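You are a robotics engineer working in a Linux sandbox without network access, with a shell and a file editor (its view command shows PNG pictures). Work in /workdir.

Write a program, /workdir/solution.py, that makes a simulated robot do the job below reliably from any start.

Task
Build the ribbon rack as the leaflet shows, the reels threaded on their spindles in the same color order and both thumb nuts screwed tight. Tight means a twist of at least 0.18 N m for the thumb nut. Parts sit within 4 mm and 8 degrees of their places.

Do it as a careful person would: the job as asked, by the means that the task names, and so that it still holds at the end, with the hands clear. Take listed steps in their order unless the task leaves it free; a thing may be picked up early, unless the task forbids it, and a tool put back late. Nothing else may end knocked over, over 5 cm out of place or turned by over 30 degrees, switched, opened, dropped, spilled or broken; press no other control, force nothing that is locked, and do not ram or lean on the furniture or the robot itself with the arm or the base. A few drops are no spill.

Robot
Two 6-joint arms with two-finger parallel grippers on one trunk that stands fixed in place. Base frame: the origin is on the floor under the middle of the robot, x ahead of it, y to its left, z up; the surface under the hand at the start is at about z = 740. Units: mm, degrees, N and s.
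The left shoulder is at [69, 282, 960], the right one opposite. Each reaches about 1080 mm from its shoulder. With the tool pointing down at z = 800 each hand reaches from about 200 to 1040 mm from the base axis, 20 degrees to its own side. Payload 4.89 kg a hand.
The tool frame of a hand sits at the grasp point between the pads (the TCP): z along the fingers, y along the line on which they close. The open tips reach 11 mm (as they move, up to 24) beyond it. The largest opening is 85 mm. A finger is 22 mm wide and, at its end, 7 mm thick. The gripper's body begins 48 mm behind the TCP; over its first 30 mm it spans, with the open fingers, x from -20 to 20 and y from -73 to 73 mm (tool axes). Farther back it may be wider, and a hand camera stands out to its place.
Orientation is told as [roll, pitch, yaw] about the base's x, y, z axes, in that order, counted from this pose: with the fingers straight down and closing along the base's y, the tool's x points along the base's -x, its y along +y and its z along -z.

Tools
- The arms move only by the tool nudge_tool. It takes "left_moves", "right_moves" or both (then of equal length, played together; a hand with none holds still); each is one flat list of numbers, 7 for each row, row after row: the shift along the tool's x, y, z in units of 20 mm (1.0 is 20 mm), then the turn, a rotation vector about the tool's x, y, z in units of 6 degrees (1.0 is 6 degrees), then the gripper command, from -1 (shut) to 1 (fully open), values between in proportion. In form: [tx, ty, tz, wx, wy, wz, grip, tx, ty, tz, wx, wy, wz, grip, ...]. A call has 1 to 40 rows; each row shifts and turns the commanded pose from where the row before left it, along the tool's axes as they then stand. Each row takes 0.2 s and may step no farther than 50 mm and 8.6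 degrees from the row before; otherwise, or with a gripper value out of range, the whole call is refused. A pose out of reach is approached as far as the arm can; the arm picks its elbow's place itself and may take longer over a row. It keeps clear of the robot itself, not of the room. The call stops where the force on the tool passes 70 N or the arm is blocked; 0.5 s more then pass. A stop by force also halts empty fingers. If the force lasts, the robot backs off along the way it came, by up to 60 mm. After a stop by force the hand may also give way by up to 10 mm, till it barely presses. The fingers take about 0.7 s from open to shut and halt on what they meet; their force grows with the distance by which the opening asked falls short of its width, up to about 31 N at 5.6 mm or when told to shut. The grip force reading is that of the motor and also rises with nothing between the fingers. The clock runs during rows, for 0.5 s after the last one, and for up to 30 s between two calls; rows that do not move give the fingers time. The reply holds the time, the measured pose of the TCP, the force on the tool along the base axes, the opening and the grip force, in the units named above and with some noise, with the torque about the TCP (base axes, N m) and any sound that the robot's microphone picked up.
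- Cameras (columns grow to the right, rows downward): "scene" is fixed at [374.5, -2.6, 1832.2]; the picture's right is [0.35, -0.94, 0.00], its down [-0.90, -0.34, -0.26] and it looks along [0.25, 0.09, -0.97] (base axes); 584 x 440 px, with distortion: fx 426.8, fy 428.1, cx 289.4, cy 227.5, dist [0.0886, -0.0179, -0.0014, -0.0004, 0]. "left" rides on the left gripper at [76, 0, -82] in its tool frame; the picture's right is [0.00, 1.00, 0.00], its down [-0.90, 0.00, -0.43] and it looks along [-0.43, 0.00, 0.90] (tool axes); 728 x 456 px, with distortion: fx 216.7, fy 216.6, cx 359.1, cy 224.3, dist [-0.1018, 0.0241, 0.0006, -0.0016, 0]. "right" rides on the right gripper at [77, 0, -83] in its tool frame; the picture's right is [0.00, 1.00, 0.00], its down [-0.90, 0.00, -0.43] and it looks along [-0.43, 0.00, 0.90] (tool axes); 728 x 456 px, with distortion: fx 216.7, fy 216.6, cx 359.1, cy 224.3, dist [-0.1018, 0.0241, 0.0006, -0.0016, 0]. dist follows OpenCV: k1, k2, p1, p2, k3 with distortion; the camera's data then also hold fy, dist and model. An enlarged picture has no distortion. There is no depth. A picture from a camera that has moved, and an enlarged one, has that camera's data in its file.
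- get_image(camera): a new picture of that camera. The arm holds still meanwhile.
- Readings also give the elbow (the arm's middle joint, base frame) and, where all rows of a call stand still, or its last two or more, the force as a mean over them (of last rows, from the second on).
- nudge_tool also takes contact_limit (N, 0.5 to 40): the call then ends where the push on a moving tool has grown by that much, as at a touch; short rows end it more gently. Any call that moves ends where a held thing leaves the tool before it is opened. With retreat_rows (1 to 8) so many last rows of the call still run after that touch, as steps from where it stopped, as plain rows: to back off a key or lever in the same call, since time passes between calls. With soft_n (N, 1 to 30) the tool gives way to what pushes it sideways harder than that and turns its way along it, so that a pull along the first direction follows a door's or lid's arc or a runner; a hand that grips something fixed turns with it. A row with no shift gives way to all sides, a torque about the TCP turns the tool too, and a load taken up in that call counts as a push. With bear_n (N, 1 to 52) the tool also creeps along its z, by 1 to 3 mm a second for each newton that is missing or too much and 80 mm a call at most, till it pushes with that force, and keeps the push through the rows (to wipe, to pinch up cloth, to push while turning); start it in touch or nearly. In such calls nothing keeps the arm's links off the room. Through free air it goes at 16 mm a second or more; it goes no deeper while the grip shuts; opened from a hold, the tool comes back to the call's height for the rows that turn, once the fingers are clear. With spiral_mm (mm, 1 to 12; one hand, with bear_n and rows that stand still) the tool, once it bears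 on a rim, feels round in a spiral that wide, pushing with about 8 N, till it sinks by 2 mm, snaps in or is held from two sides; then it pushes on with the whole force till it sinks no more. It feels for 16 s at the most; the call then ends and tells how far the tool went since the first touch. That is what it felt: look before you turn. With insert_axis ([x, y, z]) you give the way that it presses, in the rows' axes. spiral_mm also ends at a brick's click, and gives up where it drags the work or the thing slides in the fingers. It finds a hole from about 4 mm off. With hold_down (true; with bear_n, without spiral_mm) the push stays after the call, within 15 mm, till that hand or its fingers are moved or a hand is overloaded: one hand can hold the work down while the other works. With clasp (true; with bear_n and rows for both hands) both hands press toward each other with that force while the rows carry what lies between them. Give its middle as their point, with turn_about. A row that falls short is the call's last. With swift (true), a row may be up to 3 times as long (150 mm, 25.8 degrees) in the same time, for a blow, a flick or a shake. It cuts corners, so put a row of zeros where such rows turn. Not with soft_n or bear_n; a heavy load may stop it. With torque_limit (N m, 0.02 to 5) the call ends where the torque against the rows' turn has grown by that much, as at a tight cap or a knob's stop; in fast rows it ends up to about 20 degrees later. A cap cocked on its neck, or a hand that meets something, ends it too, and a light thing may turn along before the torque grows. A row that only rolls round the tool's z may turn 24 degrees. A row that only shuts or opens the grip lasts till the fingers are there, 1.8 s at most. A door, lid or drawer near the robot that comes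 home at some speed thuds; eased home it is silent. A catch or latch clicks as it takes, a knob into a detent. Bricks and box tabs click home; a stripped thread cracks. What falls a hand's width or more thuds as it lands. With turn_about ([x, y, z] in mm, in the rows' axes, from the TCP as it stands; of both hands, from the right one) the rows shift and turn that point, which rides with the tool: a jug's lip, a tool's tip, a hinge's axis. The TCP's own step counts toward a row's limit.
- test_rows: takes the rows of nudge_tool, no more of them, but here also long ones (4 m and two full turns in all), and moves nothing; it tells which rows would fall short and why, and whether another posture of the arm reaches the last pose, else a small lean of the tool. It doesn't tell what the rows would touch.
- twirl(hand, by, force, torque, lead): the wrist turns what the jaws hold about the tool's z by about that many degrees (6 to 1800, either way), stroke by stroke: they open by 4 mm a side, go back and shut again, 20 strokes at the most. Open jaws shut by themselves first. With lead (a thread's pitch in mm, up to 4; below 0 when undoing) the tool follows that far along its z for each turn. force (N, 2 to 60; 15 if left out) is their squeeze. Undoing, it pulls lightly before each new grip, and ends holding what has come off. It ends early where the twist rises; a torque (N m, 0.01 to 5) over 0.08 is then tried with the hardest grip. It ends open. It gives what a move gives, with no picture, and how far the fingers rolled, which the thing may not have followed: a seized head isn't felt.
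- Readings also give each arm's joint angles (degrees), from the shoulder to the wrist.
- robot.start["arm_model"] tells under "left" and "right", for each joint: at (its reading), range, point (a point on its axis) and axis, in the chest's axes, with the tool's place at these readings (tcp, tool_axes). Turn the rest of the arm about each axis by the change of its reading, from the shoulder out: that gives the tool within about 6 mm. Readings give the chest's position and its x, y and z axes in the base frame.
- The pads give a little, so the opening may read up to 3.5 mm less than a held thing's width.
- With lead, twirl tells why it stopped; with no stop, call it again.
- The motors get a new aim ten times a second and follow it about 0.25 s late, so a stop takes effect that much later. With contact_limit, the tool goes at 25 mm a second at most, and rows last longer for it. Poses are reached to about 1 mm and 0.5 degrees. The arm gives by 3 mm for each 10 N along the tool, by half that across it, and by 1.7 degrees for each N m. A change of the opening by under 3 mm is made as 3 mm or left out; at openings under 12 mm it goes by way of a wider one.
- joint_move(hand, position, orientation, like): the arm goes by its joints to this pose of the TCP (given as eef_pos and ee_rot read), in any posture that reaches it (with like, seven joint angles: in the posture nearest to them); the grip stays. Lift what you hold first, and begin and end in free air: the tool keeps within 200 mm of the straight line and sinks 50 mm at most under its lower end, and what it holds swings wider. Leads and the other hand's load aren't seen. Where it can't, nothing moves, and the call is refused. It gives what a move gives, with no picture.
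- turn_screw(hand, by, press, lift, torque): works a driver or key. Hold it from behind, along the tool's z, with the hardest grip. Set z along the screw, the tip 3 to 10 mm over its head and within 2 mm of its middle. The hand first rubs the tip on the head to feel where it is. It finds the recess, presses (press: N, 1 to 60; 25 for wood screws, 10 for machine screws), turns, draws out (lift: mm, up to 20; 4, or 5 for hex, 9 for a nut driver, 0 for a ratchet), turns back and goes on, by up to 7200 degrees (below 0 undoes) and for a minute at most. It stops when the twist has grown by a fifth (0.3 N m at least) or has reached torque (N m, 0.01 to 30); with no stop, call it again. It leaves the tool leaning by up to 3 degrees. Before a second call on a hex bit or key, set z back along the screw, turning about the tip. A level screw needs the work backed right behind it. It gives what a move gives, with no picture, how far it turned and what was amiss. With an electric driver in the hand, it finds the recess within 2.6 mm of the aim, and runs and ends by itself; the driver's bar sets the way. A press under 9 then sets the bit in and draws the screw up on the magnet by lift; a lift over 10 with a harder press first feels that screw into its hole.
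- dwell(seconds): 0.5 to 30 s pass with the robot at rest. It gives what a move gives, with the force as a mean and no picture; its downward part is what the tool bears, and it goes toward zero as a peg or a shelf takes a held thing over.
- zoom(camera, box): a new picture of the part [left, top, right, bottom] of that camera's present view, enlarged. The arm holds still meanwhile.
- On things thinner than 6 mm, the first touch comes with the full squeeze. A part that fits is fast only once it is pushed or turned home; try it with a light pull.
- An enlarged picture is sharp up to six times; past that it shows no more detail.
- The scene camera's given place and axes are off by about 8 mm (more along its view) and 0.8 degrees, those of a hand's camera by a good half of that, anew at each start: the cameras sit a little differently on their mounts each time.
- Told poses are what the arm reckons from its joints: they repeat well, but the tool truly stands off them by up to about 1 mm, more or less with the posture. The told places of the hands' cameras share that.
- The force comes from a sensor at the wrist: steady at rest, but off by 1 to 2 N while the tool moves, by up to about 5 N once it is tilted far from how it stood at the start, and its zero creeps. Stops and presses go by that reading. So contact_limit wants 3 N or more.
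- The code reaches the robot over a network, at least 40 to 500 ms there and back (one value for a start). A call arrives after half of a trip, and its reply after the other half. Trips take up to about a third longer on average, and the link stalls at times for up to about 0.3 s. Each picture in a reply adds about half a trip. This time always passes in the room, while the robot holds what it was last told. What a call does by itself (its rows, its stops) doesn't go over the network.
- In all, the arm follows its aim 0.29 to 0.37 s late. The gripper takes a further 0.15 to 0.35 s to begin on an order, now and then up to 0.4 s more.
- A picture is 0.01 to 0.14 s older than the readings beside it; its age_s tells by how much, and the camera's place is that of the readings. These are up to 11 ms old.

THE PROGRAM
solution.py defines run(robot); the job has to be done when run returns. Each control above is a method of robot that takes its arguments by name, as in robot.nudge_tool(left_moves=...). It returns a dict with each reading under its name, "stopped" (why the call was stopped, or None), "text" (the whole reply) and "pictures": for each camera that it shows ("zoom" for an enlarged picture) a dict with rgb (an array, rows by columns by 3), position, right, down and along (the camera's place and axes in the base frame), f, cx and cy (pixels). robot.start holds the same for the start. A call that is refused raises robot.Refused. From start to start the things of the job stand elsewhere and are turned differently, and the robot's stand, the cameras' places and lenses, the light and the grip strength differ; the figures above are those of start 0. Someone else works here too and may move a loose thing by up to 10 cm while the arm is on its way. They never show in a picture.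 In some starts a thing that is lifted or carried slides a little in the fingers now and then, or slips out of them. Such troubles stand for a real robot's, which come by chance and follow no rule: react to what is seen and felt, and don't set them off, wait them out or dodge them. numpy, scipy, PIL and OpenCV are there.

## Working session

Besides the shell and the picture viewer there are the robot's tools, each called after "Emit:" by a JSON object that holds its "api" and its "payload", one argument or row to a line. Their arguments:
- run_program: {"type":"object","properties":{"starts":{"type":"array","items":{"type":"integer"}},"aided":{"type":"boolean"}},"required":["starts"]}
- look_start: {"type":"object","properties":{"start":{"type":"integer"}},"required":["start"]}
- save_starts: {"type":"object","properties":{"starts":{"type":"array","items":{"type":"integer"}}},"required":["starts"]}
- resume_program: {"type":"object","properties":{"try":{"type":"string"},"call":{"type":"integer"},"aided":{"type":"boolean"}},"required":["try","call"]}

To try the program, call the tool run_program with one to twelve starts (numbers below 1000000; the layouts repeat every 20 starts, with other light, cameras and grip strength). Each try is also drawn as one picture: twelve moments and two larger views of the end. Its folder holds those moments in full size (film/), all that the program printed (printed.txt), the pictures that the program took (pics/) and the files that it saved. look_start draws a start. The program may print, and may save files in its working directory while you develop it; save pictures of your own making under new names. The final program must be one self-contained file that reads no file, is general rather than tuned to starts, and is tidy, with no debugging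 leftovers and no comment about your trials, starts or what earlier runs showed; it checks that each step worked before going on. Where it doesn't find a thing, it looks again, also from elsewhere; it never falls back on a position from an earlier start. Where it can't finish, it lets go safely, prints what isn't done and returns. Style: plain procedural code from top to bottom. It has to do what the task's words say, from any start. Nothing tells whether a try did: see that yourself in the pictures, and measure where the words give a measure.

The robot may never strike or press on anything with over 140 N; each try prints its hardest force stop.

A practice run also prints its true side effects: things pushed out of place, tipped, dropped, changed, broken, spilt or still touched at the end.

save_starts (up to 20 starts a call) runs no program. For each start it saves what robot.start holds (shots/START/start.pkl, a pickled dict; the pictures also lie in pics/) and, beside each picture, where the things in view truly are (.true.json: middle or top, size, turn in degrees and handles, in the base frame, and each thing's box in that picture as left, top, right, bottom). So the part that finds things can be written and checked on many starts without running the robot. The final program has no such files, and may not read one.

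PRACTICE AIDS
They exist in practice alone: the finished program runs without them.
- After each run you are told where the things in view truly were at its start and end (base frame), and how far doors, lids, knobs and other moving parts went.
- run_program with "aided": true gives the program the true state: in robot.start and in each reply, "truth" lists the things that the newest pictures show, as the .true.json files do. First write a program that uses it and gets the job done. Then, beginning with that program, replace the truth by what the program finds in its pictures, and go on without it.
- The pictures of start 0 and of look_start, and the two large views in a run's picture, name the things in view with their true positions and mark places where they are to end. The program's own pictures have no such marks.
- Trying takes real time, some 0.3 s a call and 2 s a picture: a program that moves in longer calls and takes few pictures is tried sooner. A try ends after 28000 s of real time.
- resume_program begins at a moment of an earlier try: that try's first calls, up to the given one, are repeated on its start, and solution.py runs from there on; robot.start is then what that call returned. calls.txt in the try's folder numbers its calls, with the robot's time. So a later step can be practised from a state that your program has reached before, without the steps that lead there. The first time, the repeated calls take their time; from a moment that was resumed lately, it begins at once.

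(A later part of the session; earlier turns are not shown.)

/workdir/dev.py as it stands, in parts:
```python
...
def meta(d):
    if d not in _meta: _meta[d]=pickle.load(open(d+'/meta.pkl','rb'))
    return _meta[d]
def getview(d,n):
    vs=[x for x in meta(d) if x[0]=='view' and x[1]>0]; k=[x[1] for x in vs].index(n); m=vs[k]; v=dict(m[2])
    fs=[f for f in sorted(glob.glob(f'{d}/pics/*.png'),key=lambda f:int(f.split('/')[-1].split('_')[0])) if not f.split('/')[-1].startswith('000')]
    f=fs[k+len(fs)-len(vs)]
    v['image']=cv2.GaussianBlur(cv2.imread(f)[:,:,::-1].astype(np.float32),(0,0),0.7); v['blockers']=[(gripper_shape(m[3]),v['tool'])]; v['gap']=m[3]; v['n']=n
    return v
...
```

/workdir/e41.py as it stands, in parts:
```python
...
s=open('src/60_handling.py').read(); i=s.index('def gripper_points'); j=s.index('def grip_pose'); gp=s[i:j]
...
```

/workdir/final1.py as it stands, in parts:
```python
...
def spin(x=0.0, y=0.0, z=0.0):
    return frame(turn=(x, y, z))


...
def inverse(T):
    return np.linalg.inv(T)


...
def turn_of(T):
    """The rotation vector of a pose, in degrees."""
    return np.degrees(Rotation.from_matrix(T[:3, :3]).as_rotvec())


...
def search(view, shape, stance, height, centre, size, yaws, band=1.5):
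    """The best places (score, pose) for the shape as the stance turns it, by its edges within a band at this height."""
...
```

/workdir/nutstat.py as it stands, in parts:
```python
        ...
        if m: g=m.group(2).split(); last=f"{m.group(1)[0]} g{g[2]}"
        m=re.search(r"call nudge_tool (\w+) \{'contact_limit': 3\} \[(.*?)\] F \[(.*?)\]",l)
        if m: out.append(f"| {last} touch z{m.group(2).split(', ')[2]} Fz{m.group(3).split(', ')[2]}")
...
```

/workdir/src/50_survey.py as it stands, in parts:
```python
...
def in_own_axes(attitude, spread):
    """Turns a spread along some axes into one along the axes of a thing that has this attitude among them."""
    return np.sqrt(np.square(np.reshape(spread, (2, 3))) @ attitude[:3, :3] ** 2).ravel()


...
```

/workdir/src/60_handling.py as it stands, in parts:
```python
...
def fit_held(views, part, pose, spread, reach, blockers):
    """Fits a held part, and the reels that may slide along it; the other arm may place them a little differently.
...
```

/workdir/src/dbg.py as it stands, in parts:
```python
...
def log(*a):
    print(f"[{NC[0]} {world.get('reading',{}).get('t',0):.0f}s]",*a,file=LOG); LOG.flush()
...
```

Emit:
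{"api": "resume_program", "payload": {
  "try": "runs/059_start428",
  "call": 51,
  "aided": true
}}

```text
start 428: the program ran to its end; ended at 570 s after 152 calls; force stops 0; side effects: none; picture: runs/060_start428/film.png
truly, at the start (base frame, mm): rack base middle [735.0, 0.0, 759.0], turned -90.0 degrees; slotted side middle [775.0, 155.0, 793.0], turned -90.0 degrees; keeper strip middle [533.0, 249.0, 752.0], turned -160.0 degrees; slotted side middle [775.0, 215.0, 793.0], turned -90.0 degrees; keeper strip middle [566.0, 422.0, 752.0], turned -44.0 degrees; spindle middle [765.0, 336.0, 765.0], turned 90.0 degrees; ribbon reel middle [808.0, -265.0, 759.0], turned -63.0 degrees; ribbon reel middle [542.0, -230.0, 759.0], turned 123.0 degrees; ribbon reel middle [632.0, -406.0, 759.0], turned 15.0 degrees; ribbon reel middle [800.0, -180.0, 759.0], turned -90.0 degrees; spindle middle [765.0, 386.0, 765.0], turned 90.0 degrees; ribbon reel middle [567.0, -39.0, 759.0], turned -148.0 degrees; ribbon reel middle [807.0, -437.0, 757.0], turned -150.0 degrees; ribbon reel middle [700.0, -180.0, 759.0], turned -90.0 degrees; ribbon reel middle [688.0, -260.0, 759.0], turned 2.0 degrees; guide hoop middle [585.0, 185.0, 774.0], turned -90.0 degrees
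truly, at the end (base frame, mm): rack base middle [735.0, 0.0, 759.0], turned -90.0 degrees; slotted side middle [749.0, 69.0, 797.0], turned 90.0 degrees; keeper strip middle [533.0, 249.0, 752.0], turned -160.0 degrees; slotted side middle [749.0, -68.0, 797.0], turned -90.0 degrees; keeper strip middle [566.0, 422.0, 752.0], turned -44.0 degrees; spindle middle [765.0, 336.0, 765.0], turned 90.0 degrees; ribbon reel middle [808.0, -265.0, 759.0], turned -63.0 degrees; ribbon reel middle [542.0, -230.0, 759.0], turned 123.0 degrees; ribbon reel middle [632.0, -406.0, 759.0], turned 15.0 degrees; ribbon reel middle [800.0, -180.0, 759.0], turned -90.0 degrees; spindle middle [765.0, 386.0, 765.0], turned 90.0 degrees; ribbon reel middle [567.0, -39.0, 759.0], turned -148.0 degrees; ribbon reel middle [807.0, -437.0, 757.0], turned -150.0 degrees; ribbon reel middle [700.0, -180.0, 759.0], turned -90.0 degrees; ribbon reel middle [688.0, -260.0, 759.0], turned 2.0 degrees; guide hoop middle [585.0, 185.0, 774.0], turned -90.0 degrees
The ribbon rack is built.
```

```bash
cd /workdir && sed -e "s/; the commanded pose.*//" -e "s/call nudge_tool//" runs/060_start428/log.txt | grep -v "line_up$\|LAG\|landed" | cut -c1-200 | head -60
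```

```text
[51 165s] === step 1 fit_side ('right',)
[56 170s] examine left side@776,151,760 t0 1.00 -> None
[61 190s] examine left side@776,155,820 t0 0.68 -> None
[65 211s] examine left side@776,216,820 t0 0.65 -> ('side@776,223,820 t0 0.79', 0.78, 'TE', '[ 1.   4.5 -0.2]')
[65 211s] choose_grip 14 [-0.    0.   -7.46  0.   -0.    0.  ] room 8
[69 223s]    left {'contact_limit': 6} [776.2, 222.7, 841.3] F [-1.0, -1.4, 0.3] M [0.07, -0.1, 0.0] gap 30.0 | stopped in row 10 (left hand): touch
[69 223s] SETBACK the fingers met something on the way to the side
[76 233s] examine left side@776,223,820 t0 0.69 -> ('side@776,225,821 t0 0.78', 0.77, 'TE', '[ 0.8  5.1 -0.8]')
[76 233s] choose_grip 14 [-0.    0.   -7.46  0.   -0.    0.  ] room 2
[80 246s]    left {'contact_limit': 6} [776.2, 223.8, 837.4] F [-0.3, -0.8, 0.2] M [-0.04, -0.05, 0.02] gap 30.4 | stopped in row 12 (left hand): touch
[80 246s] SETBACK the fingers met something on the way to the side
[87 256s] examine left side@776,225,821 t0 0.68 -> ('side@776,229,824 t10 0.71', 0.8, 'TE', '[1.  2.4 0.6]')
[87 256s] choose_grip 14 [-0.    0.   -7.46  0.   -0.    0.  ] room -4
[87 256s] choose_grip 120 [20.    0.   -7.46  0.   -0.    0.  ] room 8
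[91 270s]    left {'contact_limit': 6} [796.2, 228.7, 824.9] F [-0.6, 2.1, 0.5] M [-0.1, -0.1, 0.03] gap 30.4 | stopped in row 15 (left hand): touch
[96 288s]    left {'contact_limit': 5} [665.4, 171.6, 822.5] F [-0.9, -0.4, 1.5] M [0.04, -0.12, 0.03] gap 16.0 | stopped in row 31 (left hand): touch
[98 291s] put_down left
[98 291s] SETBACK the side was hemmed in
[105 302s] examine left side@666,192,820 t0 1.00 -> ('side@665,193,820 t0 0.82', 0.93, 'TE', '[1.4 2.3 0.4]')
[105 302s] choose_grip 14 [  0.    -0.    -7.46   0.    -0.   180.  ] room 8
[109 316s]    left {'contact_limit': 6} [665.2, 192.5, 812.0] F [-1.0, 0.1, 0.1] M [-0.04, -0.14, 0.01] gap 30.0 | 
[111 320s] pick left side@665,193,820 t0 0.72 [665.35 193.19 819.94   0.11  -0.17  89.81] gap 16.0 share 0.96
[113 325s] find_base [736.16   2.16 769.87   0.     0.    -0.34] 0.99
[114 325s] measure_held left side [  0.92   0.89   8.96   0.91  -0.01 179.86] 0.84 TE [0.9 1.4 0.3]
[117 330s] measure_held left side [  0.58   0.38   9.04   0.36   0.43 179.62] 0.97 TE [1.2 1.3 0.9]
[119 333s] measure_held left side [  0.82   0.54   9.05   0.45   0.47 179.35] 0.93 TE [0.6 1.  1.2]
[119 333s] line_up left err [ 0.16  0.05 -0.2 ] [-0.2  -0.31 -0.31]
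[120 338s]    left {'contact_limit': 5.0} [749.0, -67.4, 816.0] F [-0.6, 0.2, 1.4] M [-0.04, 0.07, 0.02] gap 16.0 | stopped in row 19 (left hand): touch
[120 338s] lower high 1.2
[126 347s] sight_part side [ 1.24  0.45  0.37 -0.78  0.88  0.18] 0.83 TE [1.1 1.2 0.7]
[126 347s] === step 2 fit_side ('left',)
[128 350s] survey right (-90, -400) []
[131 360s] survey right (-90, -200) []
[134 373s] survey left (-90, 0) ['side@774,220,772 t89 0.59']
[136 382s] survey left (-90, 200) ['side@774,220,772 t89 0.59']
[138 391s] survey left (-90, 400) ['side@774,220,772 t89 0.59']
[140 397s] survey right (-200, -400) ['side@774,220,772 t89 0.59']
[142 402s] survey right (-200, -200) ['side@774,220,772 t89 0.59']
[145 414s] survey left (-200, 0) ['side@774,220,772 t89 0.59']
[147 422s] survey left (-200, 200) ['side@774,220,772 t89 0.59']
[149 431s] survey left (-200, 400) ['side@774,220,772 t89 0.59']
[151 438s] survey right (110, -400) ['side@774,220,772 t89 0.59']
[153 443s] survey right (110, -200) ['side@774,220,772 t89 0.59']
[156 457s] survey left (110, 0) ['side@774,220,772 t89 0.59']
[158 466s] survey left (110, 200) ['side@775,223,766 t91 0.62']
[160 475s] survey left (110, 400) ['side@775,223,766 t91 0.62']
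[162 481s] survey left (0, 520) ['side@775,223,766 t91 0.62']
[166 492s] examine left side@775,223,766 t91 0.62 -> ('side@774,223,770 t90 0.75', 0.9, 'TE', '[0.9 2.3 0. ]')
[166 492s] choose_grip 28 [ 48.     9.73 -36.     0.   127.28 127.28] room 5.0
[170 503s]    left {'contact_limit': 6} [725.8, 187.3, 780.5] F [-1.2, 0.4, 0.0] M [-0.06, -0.17, 0.0] gap 85.2 | 
[172 507s] pick left side@774,223,770 t90 0.65 [774.11 222.81 770.01   0.74 127.12 127.08] gap 72.0 share 0.94
[174 507s] passing_place [616.16   2.16 954.87  44.74   5.89  14.22] [ -0.     0.    -7.46   0.   180.     0.  ]
[179 520s] measure_held left side [ 48.4   36.63 -10.27   0.37 127.62 126.48] 0.96 TE [-0.   0.7  1.3]
[179 520s] line_up left err [-0.54 -0.63  1.1 ] [ 0.17 -0.2  -0.42]
[181 527s]    right {'contact_limit': 6} [614.3, 7.2, 949.7] F [-0.8, -2.6, -1.6] M [0.45, 0.01, -0.01] gap 38.4 | 
[185 538s] hand_over right
[187 541s] find_base [735.5    1.19 770.43   0.     0.    -0.13] 0.99
[188 541s] measure_held right side [ 0.27  1.08  7.67  0.22  0.2  -0.14] 0.87 TE [ 1.2  1.2 -0. ]
[191 546s] measure_held right side [ 0.41  0.84  7.65  0.29  0.27 -0.1 ] 0.88 TE [0.7 0.7 0.3]
[193 549s] measure_held right side [ 0.01  0.88  7.81  0.19  0.22 -0.1 ] 0.87 TE [0.7 0.9 0.2]
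```

```bash
cd /workdir && for d in runs/059*; do echo "## $d"; awk '/=== step 7/{p=1} /=== step 9/{p=0} p' $d/log.txt | grep -E "FORCED|lower high|bear_n|SETBACK|sight_part nut|find_base|asked for$" | sed -e "s/; the commanded pose.*//" -e "s/call nudge_tool//" -e 's/^\[[0-9 s]*\]//' | python3 -c "
import sys,re
o=[]
for l in sys.stdin:
    l=l.strip()
    if 'FORCED' in l: o.append('\n  OFF'+l.split()[2])
    elif 'lower' in l: o.append('h'+l.split()[-1])
    elif 'bear_n' in l: m=re.search(r'\} \[(.*?)\] F \[(.*?)\] M \[(.*?)\]',l); o.append('z%s(M%s)'%(m.group(1).split()[-1],m.group(3).split()[-1]))
    elif 'SETBACK' in l: o.append('!'+l[8:40])
    elif 'find_base' in l: x=re.search(r'\[(.*?)\]',l).group(1).split(); o.append('B%.0f,%.0f'%(float(x[0]),float(x[1])))
    elif 'sight' in l: x=re.search(r'\[(.*?)\]',l).group(1).split(); o.append('N%s/%s'%(x[2],l.split(']')[1].split()[0]))
    else: o.append('T')
print(' '.join(o))"; done | cut -c1-260
```

```text
## runs/059_start239

## runs/059_start259
B585,-49 
  OFF2.4 h5.81 z874.2(M0.01) !the nut does not sink onto the s B585,-49 h5.95 z876.1(M-0.02) !the nut does not sink onto the s B585,-49 N-0.01/0.59 !the nut slipped out of the left  B585,-49 N-0.21/0.65 B585,-49 h0.55 z864.0(M-0.28) z863.5(M0.02) T B585,-49 N-
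  OFF2.4 h4.75 z872.0(M0.0) !the nut does not sink onto the s B585,-49 h5.19 z867.3(M-0.14) z866.4(M0.02) T B585,-49 N0.95/0.98
## runs/059_start265
B735,-50 
  OFF1.3 h0.45 z862.8(M-0.01) z861.9(M0.03) T B735,-50 N0.75/0.91 B736,-50 
  OFF2.6 h4.45 z872.1(M0.0) !the nut does not sink onto the s B736,-50 h0.64 z864.5(M-0.34) z863.7(M0.04) T B736,-50 N0.02/0.95
## runs/059_start414
B686,-49 
  OFF2.2 h4.7 z866.6(M-0.12) z865.8(M0.04) T B685,-50 N0.66/0.93 B685,-49 
  OFF1.5 h4.4 z866.0(M-0.16) z865.0(M0.03) T B685,-49 N0.04/0.96
## runs/059_start415
B681,48 
  OFF1.0 h2.03 z868.4(M-0.36) z867.5(M0.0) T B681,48 N0.05/0.96 !the nut slipped out of the left  B681,48 
  OFF1.0 h0.03 z866.8(M-0.2) z866.2(M0.04) T B681,48 N0.83/0.93
## runs/059_start416
B629,-1 
  OFF1.5 h4.47 z871.2(M0.0) !the nut does not sink onto the s B629,-1 h5.66 z866.8(M-0.33) z866.2(M0.06) T B629,-0 N1.11/0.96 B629,-1 
  OFF2.2 h4.14 z872.1(M0.0) !the nut does not sink onto the s B629,-1 h0.92 z866.7(M-0.08) z865.7(M0.02) T B629,0 N-0.5/0.88
## runs/059_start418
B585,50 
  OFF2.4 h3.1 z866.5(M-0.23) z866.3(M0.03) T B586,49 N0.09/0.94 B586,50 
  OFF1.1 h2.52 z865.0(M-0.3) z864.3(M0.04) T B586,49 N1.25/0.95
## runs/059_start424
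B585,-100 
  OFF2.3 h5.54 z870.3(M-0.28) z869.8(M0.02) T B585,-100 N1.1/0.95 B585,-100 
  OFF1.5 h4.15 z872.2(M0.02) !the nut does not sink onto the s B585,-100 h1.06 z865.5(M-0.35) z864.5(M0.05) T B586,-100 N0.16/0.96
## runs/059_start425
B734,-47 
  OFF2.8 h4.17 z871.4(M0.03) !the nut does not sink onto the s B734,-47 h1.04 z863.1(M-0.12) z861.9(M0.06) T B735,-47 N-0.06/0.94 B735,-47 
  OFF1.7 h4.22 z866.8(M-0.32) z866.3(M0.06) T B735,-47 N0.56/0.93
## runs/059_start426
B635,-0 
  OFF2.7 h3.62 z872.3(M0.02) !the nut does not sink onto the s B635,-0 h0.75 z866.5(M-0.38) z866.1(M0.02) T B636,-0 N-0.01/0.93 B636,-0 
  OFF2.0 h4.36 z872.4(M-0.02) !the nut does not sink onto the s B636,-0 h5.89 z868.5(M-0.03) z867.8(M0.0) T B637,-0 N-0.4/0.93
## runs/059_start427
B735,-50 
  OFF1.8 h4.32 z871.9(M0.01) !the nut does not sink onto the s B735,-50 h7.59 z875.2(M0.0) !the nut does not sink onto the s B735,-50 N-0.52/0.42 B735,-50 h5.02 z868.3(M-0.12) z867.4(M0.05) T B734,-50 N0.11/0.92 B735,-50 
  OFF1.9 h3.92 z869.0(M0.0) z867.5(M0.03) T B735,-50 N-0.3/0.96
## runs/059_start428
```

```bash
cd /workdir && for s in 427 259; do awk '/=== step 7/{p=1} /=== step 8/{p=0} p' runs/059_start$s/log.txt | sed -e "s/; the commanded pose.*//" -e "s/call nudge_tool//" | grep -v "line_up$\|LAG\|landed\|choose_grip\|survey\|twirl" | cut -c1-190; echo; done
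```

```text
[480 1067s] === step 7 fit_nut ('right',)
[486 1081s] examine right nut@551,154,762 t0 0.79 -> ('nut@550,155,762 t0 0.96', 1.0)
[490 1090s]    right {'contact_limit': 6} [550.6, 155.5, 777.1] F [1.2, -0.6, 1.0] M [0.07, 0.18, 0.03] gap 35.6 | 
[492 1094s] pick right nut@550,155,762 t0 0.86 [550.3  155.1  761.89  -0.04   0.03   0.  ] gap 25.1 share 0.9
[494 1099s] find_base [734.64 -50.09 769.82   0.     0.     0.  ] 0.94
[498 1104s] sight_part stud [-0.01  0.14  0.01 -0.01  0.   -0.  ] 0.94
[498 1104s] FORCED OFFSET 1.8 241
[501 1109s] measure_held right nut [ -0.1    0.22 -14.86   0.17   0.06  -0.02] 0.94
[501 1109s] line_up right err [ 0.44 -0.48 -0.38] [ 0.07  0.4  -0.32]
[502 1112s]    right {'contact_limit': 4} [748.2, -120.8, 872.0] F [1.6, -1.0, 1.1] M [0.11, 0.24, 0.04] gap 25.1 | stopped in row 7 (right hand): touch
[502 1112s] lower high 4.32
[503 1116s]    right {'bear_n': 3} [748.5, -121.7, 871.9] F [0.8, -1.7, 1.5] M [0.22, 0.08, 0.01] gap 25.1 | 
[504 1116s] measure_held right nut [  0.45   0.77 -15.01   0.14  -0.05  -0.07] 1.0
[504 1116s] SETBACK the nut does not sink onto the stud
[510 1130s] measure_held right nut [ -0.86   0.19 -14.1    0.11   1.    -0.21] 0.98
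[513 1138s] find_base [734.53 -50.05 769.71   0.     0.     0.05] 1.0
[517 1143s] sight_part stud [-0.27  0.29 -0.02 -0.06 -0.   -0.  ] 0.94
[520 1148s] measure_held right nut [ -2.12   0.7  -15.45   0.09   1.33   0.01] 0.95
[522 1151s] measure_held right nut [ -1.93   0.53 -14.98   0.15   1.31   0.02] 0.94
[522 1151s] line_up right err [-0.24 -0.1  -0.01] [0.1  0.24 0.17]
[523 1153s]    right {'contact_limit': 4} [749.5, -118.6, 875.3] F [0.9, -0.9, 1.1] M [0.1, 0.15, 0.03] gap 25.1 | stopped in row 3 (right hand): touch
[523 1153s] lower high 7.59
[524 1157s]    right {'bear_n': 3} [748.0, -116.8, 875.2] F [0.3, -0.7, 3.1] M [0.02, 0.09, 0.0] gap 25.1 | 
[525 1157s] measure_held right nut [ -1.27   0.97 -15.21   0.25   1.18   0.03] 1.0
[525 1157s] SETBACK the nut does not sink onto the stud
[529 1174s]    right {'contact_limit': 5} [603.4, -241.2, 780.3] F [1.4, -1.0, 0.8] M [0.17, 0.18, 0.03] gap 25.1 | stopped in row 29 (right hand): touch
[531 1178s] put_down right
[533 1182s] find_base [734.57 -50.22 769.54   0.     0.     0.04] 0.98
[537 1188s] sight_part nut [ 0.17  1.82 -0.52  0.08  0.02  0.  ] 0.42
[541 1193s] examine right nut@605,-240,762 t0 1.00 -> ('nut@604,-241,762 t0 0.94', 0.98)
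[545 1202s]    right {'contact_limit': 6} [604.0, -240.6, 777.1] F [1.5, -0.7, 1.1] M [0.06, 0.2, 0.03] gap 35.1 | 
[547 1205s] pick right nut@604,-241,762 t0 0.84 [ 603.76 -241.18  761.95   -0.02   -0.05    0.  ] gap 25.1 share 0.87
[549 1210s] find_base [734.63 -50.07 769.51   0.     0.     0.03] 0.98
[553 1215s] sight_part stud [-0.23  0.27 -0.01 -0.06 -0.    0.  ] 0.94
[556 1220s] measure_held right nut [ -1.1    0.22 -15.85  -0.16   0.27  -0.01] 0.95
[558 1223s] measure_held right nut [ -1.09   0.31 -15.67  -0.14   0.28  -0.  ] 0.94
[558 1223s] line_up right err [-0.12 -0.43  0.32] [ 0.05  0.41 -0.23]
[559 1226s]    right {'contact_limit': 4} [749.2, -119.1, 873.2] F [1.2, -1.3, 0.4] M [0.19, 0.19, 0.02] gap 25.1 | stopped in row 7 (right hand): touch
[559 1226s] lower high 5.02
[560 1230s]    right {'bear_n': 3} [746.7, -118.0, 868.3] F [2.0, -0.6, 0.9] M [0.1, 0.14, -0.12] gap 25.9 | 
[561 1238s]    right {'bear_n': 3} [747.2, -120.6, 867.4] F [-0.3, -0.6, 3.0] M [0.05, 0.14, 0.05] gap 25.9 | 
[572 1407s] find_base [734.37 -50.13 769.63   0.     0.     0.02] 0.99
[576 1412s] sight_part nut [ 0.28  0.07  0.11  0.17  0.09 -0.  ] 0.92

[481 1069s] === step 7 fit_nut ('right',)
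[485 1076s] examine left nut@387,259,762 t0 0.65 -> ('nut@387,259,762 t0 0.95', 1.0)
[489 1084s]    left {'contact_limit': 6} [386.9, 258.7, 777.6] F [-0.4, -0.3, -0.1] M [0.03, -0.04, 0.0] gap 34.6 | 
[491 1088s] pick left nut@387,259,762 t0 0.85 [386.54 259.07 761.99   0.01  -0.04   0.  ] gap 25.1 share 0.95
[493 1094s] find_base [584.74 -49.08 770.24   0.     0.     0.  ] 0.94
[497 1100s] sight_part stud [ 0.7  -0.38 -0.    0.04  0.   -0.  ] 0.93
[497 1100s] FORCED OFFSET 2.4 286
[502 1109s] measure_held left nut [ -1.39   0.59 -17.12  -0.22   2.88  -0.06] 1.0
[504 1112s] measure_held left nut [ -1.77   0.43 -16.78  -0.28   3.01  -0.04] 0.97
[504 1112s] line_up left err [-0.02 -0.1   0.41] [-0.28  0.28  0.15]
[505 1114s]    left {'contact_limit': 4} [600.1, -121.7, 875.9] F [0.0, 0.3, -0.3] M [-0.04, 0.0, 0.0] gap 25.1 | stopped in row 5 (left hand): touch
[505 1114s] lower high 5.81
[506 1119s]    left {'bear_n': 3} [599.0, -120.5, 874.2] F [-0.8, 0.8, -0.2] M [-0.09, -0.07, 0.01] gap 25.1 | 
[507 1119s] measure_held left nut [ -1.04   0.43 -15.9   -0.13   2.83  -0.06] 0.99
[507 1119s] SETBACK the nut does not sink onto the stud
[513 1130s] measure_held left nut [ -1.74   0.44 -16.68  -0.27   3.25   0.03] 0.94
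[516 1138s] find_base [584.79 -49.07 770.18   0.     0.     0.01] 0.94
[520 1144s] sight_part stud [ 0.72 -0.39  0.02  0.04  0.   -0.  ] 0.92
[524 1151s] measure_held left nut [ -1.72   0.67 -16.59  -0.24   3.25  -0.03] 0.99
[524 1151s] line_up left err [-0.33 -0.23  0.45] [0.22 0.05 0.29]
[525 1154s]    left {'contact_limit': 4} [599.3, -119.9, 875.8] F [-0.7, 0.4, 0.4] M [-0.04, -0.08, -0.01] gap 25.1 | stopped in row 6 (left hand): touch
[525 1154s] lower high 5.95
[526 1158s]    left {'bear_n': 3} [599.8, -117.4, 876.1] F [-1.1, -1.1, 2.3] M [0.09, -0.04, -0.02] gap 25.1 | 
[527 1158s] measure_held left nut [ -1.15   0.44 -17.01  -0.49   3.05  -0.01] 0.99
[527 1158s] SETBACK the nut does not sink onto the stud
[533 1178s]    left {'contact_limit': 5} [456.7, 260.3, 780.9] F [0.8, 0.0, 0.1] M [-0.04, 0.1, 0.0] gap 25.1 | stopped in row 30 (left hand): touch
[535 1181s] put_down left
[537 1187s] find_base [584.76 -49.02 769.79   0.     0.     0.  ] 0.97
[541 1192s] sight_part nut [ 0.66  1.01 -0.01  0.44  0.77  0.  ] 0.59
[545 1199s] examine left nut@455,261,762 t0 1.00 -> ('nut@457,261,762 t0 0.96', 1.0)
[549 1209s]    left {'contact_limit': 6} [457.9, 261.3, 777.7] F [-0.5, -0.3, 0.6] M [0.04, -0.04, -0.02] gap 35.3 | 
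[551 1212s]    left {} [457.3, 261.4, 807.5] F [-0.2, -0.6, -0.5] M [0.08, -0.01, 0.0] gap 0.0 | stopped in row 6 (left hand): the held thing left the tool
[551 1212s] SETBACK the nut slipped out of the left hand
[556 1223s] find_base [584.63 -49.01 769.81   0.     0.    -0.01] 0.97
[560 1229s] sight_part nut [ 0.24  2.58 -0.21  0.13  0.43  0.  ] 0.65
[564 1236s] examine left nut@457,261,762 t0 1.00 -> ('nut@457,259,762 t0 0.95', 1.0)
[568 1244s]    left {'contact_limit': 6} [457.0, 259.0, 776.8] F [-0.5, 0.1, -0.1] M [-0.03, -0.05, 0.01] gap 34.6 | 
[570 1248s] pick left nut@457,259,762 t0 0.85 [456.75 259.22 762.1    0.01   0.     0.  ] gap 25.1 share 0.95
[572 1253s] find_base [584.53 -48.95 770.08   0.     0.     0.02] 0.94
[576 1259s] sight_part stud [ 0.83 -0.46  0.01  0.04  0.    0.  ] 0.93
[579 1265s] measure_held left nut [ -0.01   0.32 -14.25  -0.01   0.18   0.04] 1.0
[579 1265s] line_up left err [ 0.34 -0.29  0.35] [0.14 0.25 0.22]
[580 1268s]    left {'contact_limit': 4} [599.0, -118.9, 867.9] F [0.1, 0.4, 0.4] M [-0.03, -0.01, 0.0] gap 25.1 | stopped in row 10 (left hand): touch
[580 1268s] lower high 0.55
[581 1273s]    left {'bear_n': 3} [599.4, -119.0, 864.0] F [0.9, -0.3, 0.5] M [0.01, 0.04, -0.28] gap 25.1 | 
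[582 1280s]    left {'bear_n': 3} [599.4, -118.2, 863.5] F [0.3, -0.4, 2.3] M [0.03, 0.0, 0.02] gap 25.1 | 
[593 1448s] find_base [584.65 -49.19 769.8    0.     0.    -0.01] 0.98
[597 1454s] sight_part nut [ 0.25  0.55 -0.03  0.75 -0.24 -0.  ] 0.95
```

```bash
cd /workdir && cat > t66.py <<'E'
from dev import *
import re,sys
from multiprocessing import Pool
def cases(pats):
    out=[]
    for d in sorted(sum([glob.glob(f'/workdir/runs/{p}*') for p in pats],[])):
        L=open(d+'/log.txt').read().split('\n'); M=meta(d)
        for i,l in enumerate(L):
            if 'lower high' in l and 'bear_n' in L[i+1] and any('stud' in x for x in L[i-14:i]):
                h=float(l.split()[-1]); n=int([x for x in L[i-8:i] if 'measure_held' in x][-1][1:].split()[0])
                z=float(re.search(r"\} \[(.*?)\] F",L[i-1]).group(1).split(',')[2])
                bz=float(re.search(r'find_base \[(.*?)\]',[x for x in L[:i] if 'find_base' in x][-1]).group(1).split()[2])
                k=max(j for j in range(i) if 'pick ' in L[j] or 'hand_over' in L[j]); n0=int(L[k][1:].split()[0])
                f=[x for x in M if x[0]=='fit' and x[2]=='nut' and x[1][0]>n0 and len(x)>7][0]
                g=inverse(getview(d,f[1][0])['tool'])@f[3]
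                out.append((d,n,h,z-bz-54-18-14,g,'hand_over' in L[k]))
    return out
def job(c):
    d,n,h,zc,g,ho=c; v=getview(d,n); part={'kind':'nut','reels':{}}
    P=v['tool']@g
    for _ in range(2): sh,(P,),_,_=fit_held([v],part,P,in_own_axes(g,(2.5,1,2.5,0.7,3,1)),4,v['blockers'])
    T=spin(y=180)@inverse(v['tool'])@P; G=spin(y=180)@g
    return (h,-zc,G[0,3],G[2,3],T[0,3],T[2,3],turn_of(T)[1],sh,ho,d.split('/')[-1],n)
if __name__=='__main__':
    C=cases(['047','048','05']); pickle.dump(C,open('t66.pkl','wb')); R=sorted(Pool(2).map(job,C))
    print('h, z if on stud top | pick x z | loose x z tilt share')
    for r in R[:len(R)//2:6]+R[len(R)//2:][::1][-34:]: print(' '.join('%6.2f'%x for x in r[:9]),*r[9:])
    A=np.array([r[:9] for r in R if r[0]<1.2 and not r[8]],float); print(len(A),'bias',(A[:,4]-A[:,2]).mean(),(A[:,5]-A[:,3]).mean(),'sd',(A[:,4]-A[:,2]).std(),(A[:,5]-A[:,3]).std())
E
time python3 t66.py
```

```text
Traceback (most recent call last):
  File "/workdir/t66.py", line 25, in <module>
    C=cases(['047','048','05']); pickle.dump(C,open('t66.pkl','wb')); R=sorted(Pool(2).map(job,C))
  File "/workdir/t66.py", line 7, in cases
    L=open(d+'/log.txt').read().split('\n'); M=meta(d)
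      ~~~~^^^^^^^^^^^^^^
FileNotFoundError: [Errno 2] No such file or directory: '/workdir/runs/050_start405/log.txt'

real	0m4.014s
user	0m3.478s
sys	0m0.319s
```

```bash
cd /workdir && sed -i "s/cases(\['047','048','05'\])/cases(['047','048','058','059'])/" t66.py && time python3 t66.py
```

```text
h, z if on stud top | pick x z | loose x z tilt share
 -0.63 -15.71   0.01 -15.59  -0.71 -14.29   1.52   0.98   0.00 047_start311 457
 -0.18 -11.88  -0.23 -15.26  -1.59 -12.95   1.61   0.95   0.00 048_start109 446
  0.00 -11.19  -0.25 -14.78  -0.88 -12.79   1.70   0.99   0.00 048_start311 498
  0.10 -11.24  -0.61 -14.92  -0.64 -13.07   1.44   0.92   0.00 047_start328 444
  0.21 -11.80  -0.20 -14.87  -1.46 -12.30   1.72   0.99   0.00 048_start109 485
  0.32 -12.72   0.04 -15.34  -1.06 -14.08   1.48   0.96   0.00 047_start314 440
  0.41 -12.22  -0.49 -15.00  -1.60 -13.19   1.91   0.96   0.00 058_start423 532
  0.55 -11.82  -0.23 -14.46  -0.79 -13.34   1.50   1.00   0.00 059_start259 579
  0.74 -12.30  -0.67 -14.70  -0.86 -14.09   0.91   0.99   0.00 058_start419 496
  3.16 -15.02  -0.33 -14.97  -0.88 -13.30   1.66   0.94   0.00 048_start106 506
  3.62 -16.32   0.14 -15.65  -1.12 -14.19   1.71   1.00   0.00 059_start426 503
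  3.64 -18.47  -2.57 -18.29  -3.56 -15.70   2.60   0.96   0.00 058_start422 496
  3.79 -16.33  -0.17 -15.63  -1.15 -13.93   1.52   0.95   0.00 047_start302 575
  3.92 -16.52  -0.08 -15.21  -1.42 -13.33   1.61   0.99   0.00 059_start427 600
  3.94 -15.83  -0.30 -15.07  -0.98 -14.10   1.62   0.94   0.00 047_start303 503
  4.02 -15.85  -0.16 -15.29  -0.73 -13.82   1.62   0.92   0.00 047_start328 493
  4.07 -16.06   0.05 -15.30  -0.50 -13.90   1.33   0.98   0.00 058_start423 570
  4.14 -15.91  -0.76 -14.81  -1.51 -13.64   1.62   0.98   0.00 059_start416 555
  4.15 -16.26   0.03 -15.17  -0.90 -13.66   2.02   0.99   0.00 059_start424 541
  4.17 -15.22  -0.02 -14.50  -1.07 -13.01   0.97   0.98   0.00 059_start425 504
  4.22 -16.02   0.68 -15.07  -0.74 -13.88  -2.05   1.00   0.00 059_start425 565
  4.32 -16.18  -0.25 -15.11  -1.40 -12.88   1.31   0.94   0.00 059_start427 501
  4.36 -16.36  -0.38 -15.01  -1.81 -13.11   2.02   0.93   0.00 059_start426 564
  4.40 -15.98  -0.09 -14.74  -1.07 -13.49   1.55   0.97   0.00 059_start414 518
  4.45 -16.15   0.09 -14.45  -1.05 -13.85  -1.64   1.00   0.00 059_start265 507
  4.47 -16.56  -0.71 -14.97  -1.63 -14.16   1.80   1.00   0.00 059_start416 497
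  4.70 -16.50   0.07 -15.32  -0.61 -13.14   1.17   0.95   0.00 059_start414 481
  4.75 -16.43  -0.67 -14.66  -1.08 -14.00   1.74   0.98   0.00 059_start259 637
  4.95 -17.11   0.32 -14.74  -0.67 -14.68   2.31   0.93   0.00 048_start115 438
  5.02 -17.69  -0.28 -15.10  -1.16 -16.14  -3.30   1.00   0.00 059_start427 558
  5.02 -17.19   0.30 -14.84  -0.63 -14.79   1.52   0.96   0.00 047_start322 746
  5.19 -16.53  -0.67 -14.66  -0.94 -14.16   1.84   0.96   0.00 059_start259 658
  5.54 -19.16  -0.05 -15.19  -2.97 -15.36   2.41   0.96   0.00 059_start424 501
  5.66 -16.82  -0.71 -14.97  -1.45 -14.40   1.64   1.00   0.00 059_start416 518
  5.81 -19.66  -0.31 -15.33  -1.37 -17.07   3.12   0.97   0.00 059_start259 504
  5.89 -16.27  -0.38 -15.01  -1.53 -14.24  -2.60   1.00   0.00 059_start426 583
  5.95 -19.62  -0.31 -15.33  -1.24 -17.28   3.11   0.99   0.00 059_start259 524
  6.18 -19.19   0.53 -14.61  -0.29 -16.35   1.99   0.98   0.00 048_start104 541
  6.18 -18.32  -0.56 -14.82  -1.46 -14.81   1.89   0.93   0.00 058_start424 663
  6.43 -18.88   0.13 -14.77  -1.01 -16.81  -3.17   0.98   0.00 058_start414 487
  6.55 -20.66  -0.00 -15.58  -1.39 -17.05   1.51   0.98   0.00 058_start415 539
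  7.03 -20.98   0.11 -15.28  -1.41 -16.70   1.62   1.00   0.00 058_start418 511
  7.59 -19.59  -0.25 -15.11  -1.49 -15.80   1.80   0.92   0.00 059_start427 522
61 bias -0.9219383503920211 1.512033145913642 sd 0.3736544501433349 0.5774365898792971
real	0m11.741s
user	0m14.126s
sys	0m1.026s
```

```bash
cd /workdir && ls && wc -l src/*.py && cat build.sh
```

```text
__pycache__
build.sh
dev.py
e1.py
e40.py
e41.py
e42.py
e43.py
e44.py
e45.py
e46.py
e47.py
e48.py
e49.py
e50.py
e51.py
e52.py
e53.py
e54.py
e55.py
e56.py
e57.py
e58.py
ed.py
final1.py
jobs20.pkl
lg.sh
mont.py
nutdrag.py
nutlog.py
nutstat.py
pics
runs
sheet.py
shots
slips.py
sm.py
sm.sh
solution.py
src
src_bak_1224_1830
src_bak_1224_2100
src_bak_1224_2300
src_bak_1225_0025
src_bak_1225_0430
src_final1
start0
t1.py
t10.py
t11.py
t12.py
t13.py
t14.py
t15.py
t2.py
t20.py
t21.py
t22.py
t23.py
t24.py
t25.py
t3.py
t4.py
t405.py
t5.py
t6.py
t60.py
t61.py
t62.pkl
t62.py
t63.py
t64.py
t65.py
t66.pkl
t66.py
t7.py
t8.py
t8b.py
t9.py
t_cal.py
t_in.py
t_spot.py
tr.py
tsp.pkl
tsp.py
tsp2.py
v
    10 src/00_head.py
    59 src/10_geometry.py
   124 src/20_shapes.py
    76 src/25_design.py
   196 src/30_vision.py
    71 src/35_search.py
   233 src/40_motion.py
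   459 src/50_survey.py
   266 src/60_handling.py
   352 src/70_steps.py
    64 src/90_run.py
   153 src/dbg.py
    12 src/x_gather.py
    47 src/x_lib.py
  2122 total
#!/bin/bash
# build.sh ["extra python line"]: development build with debug wrappers, e.g. "RESUME=('runs/x',3);STOP=4"
cd /workdir; cat src/[0-8]*.py src/90_run.py src/dbg.py > solution.py; echo "$1" >> solution.py; python3 -m py_compile solution.py
```

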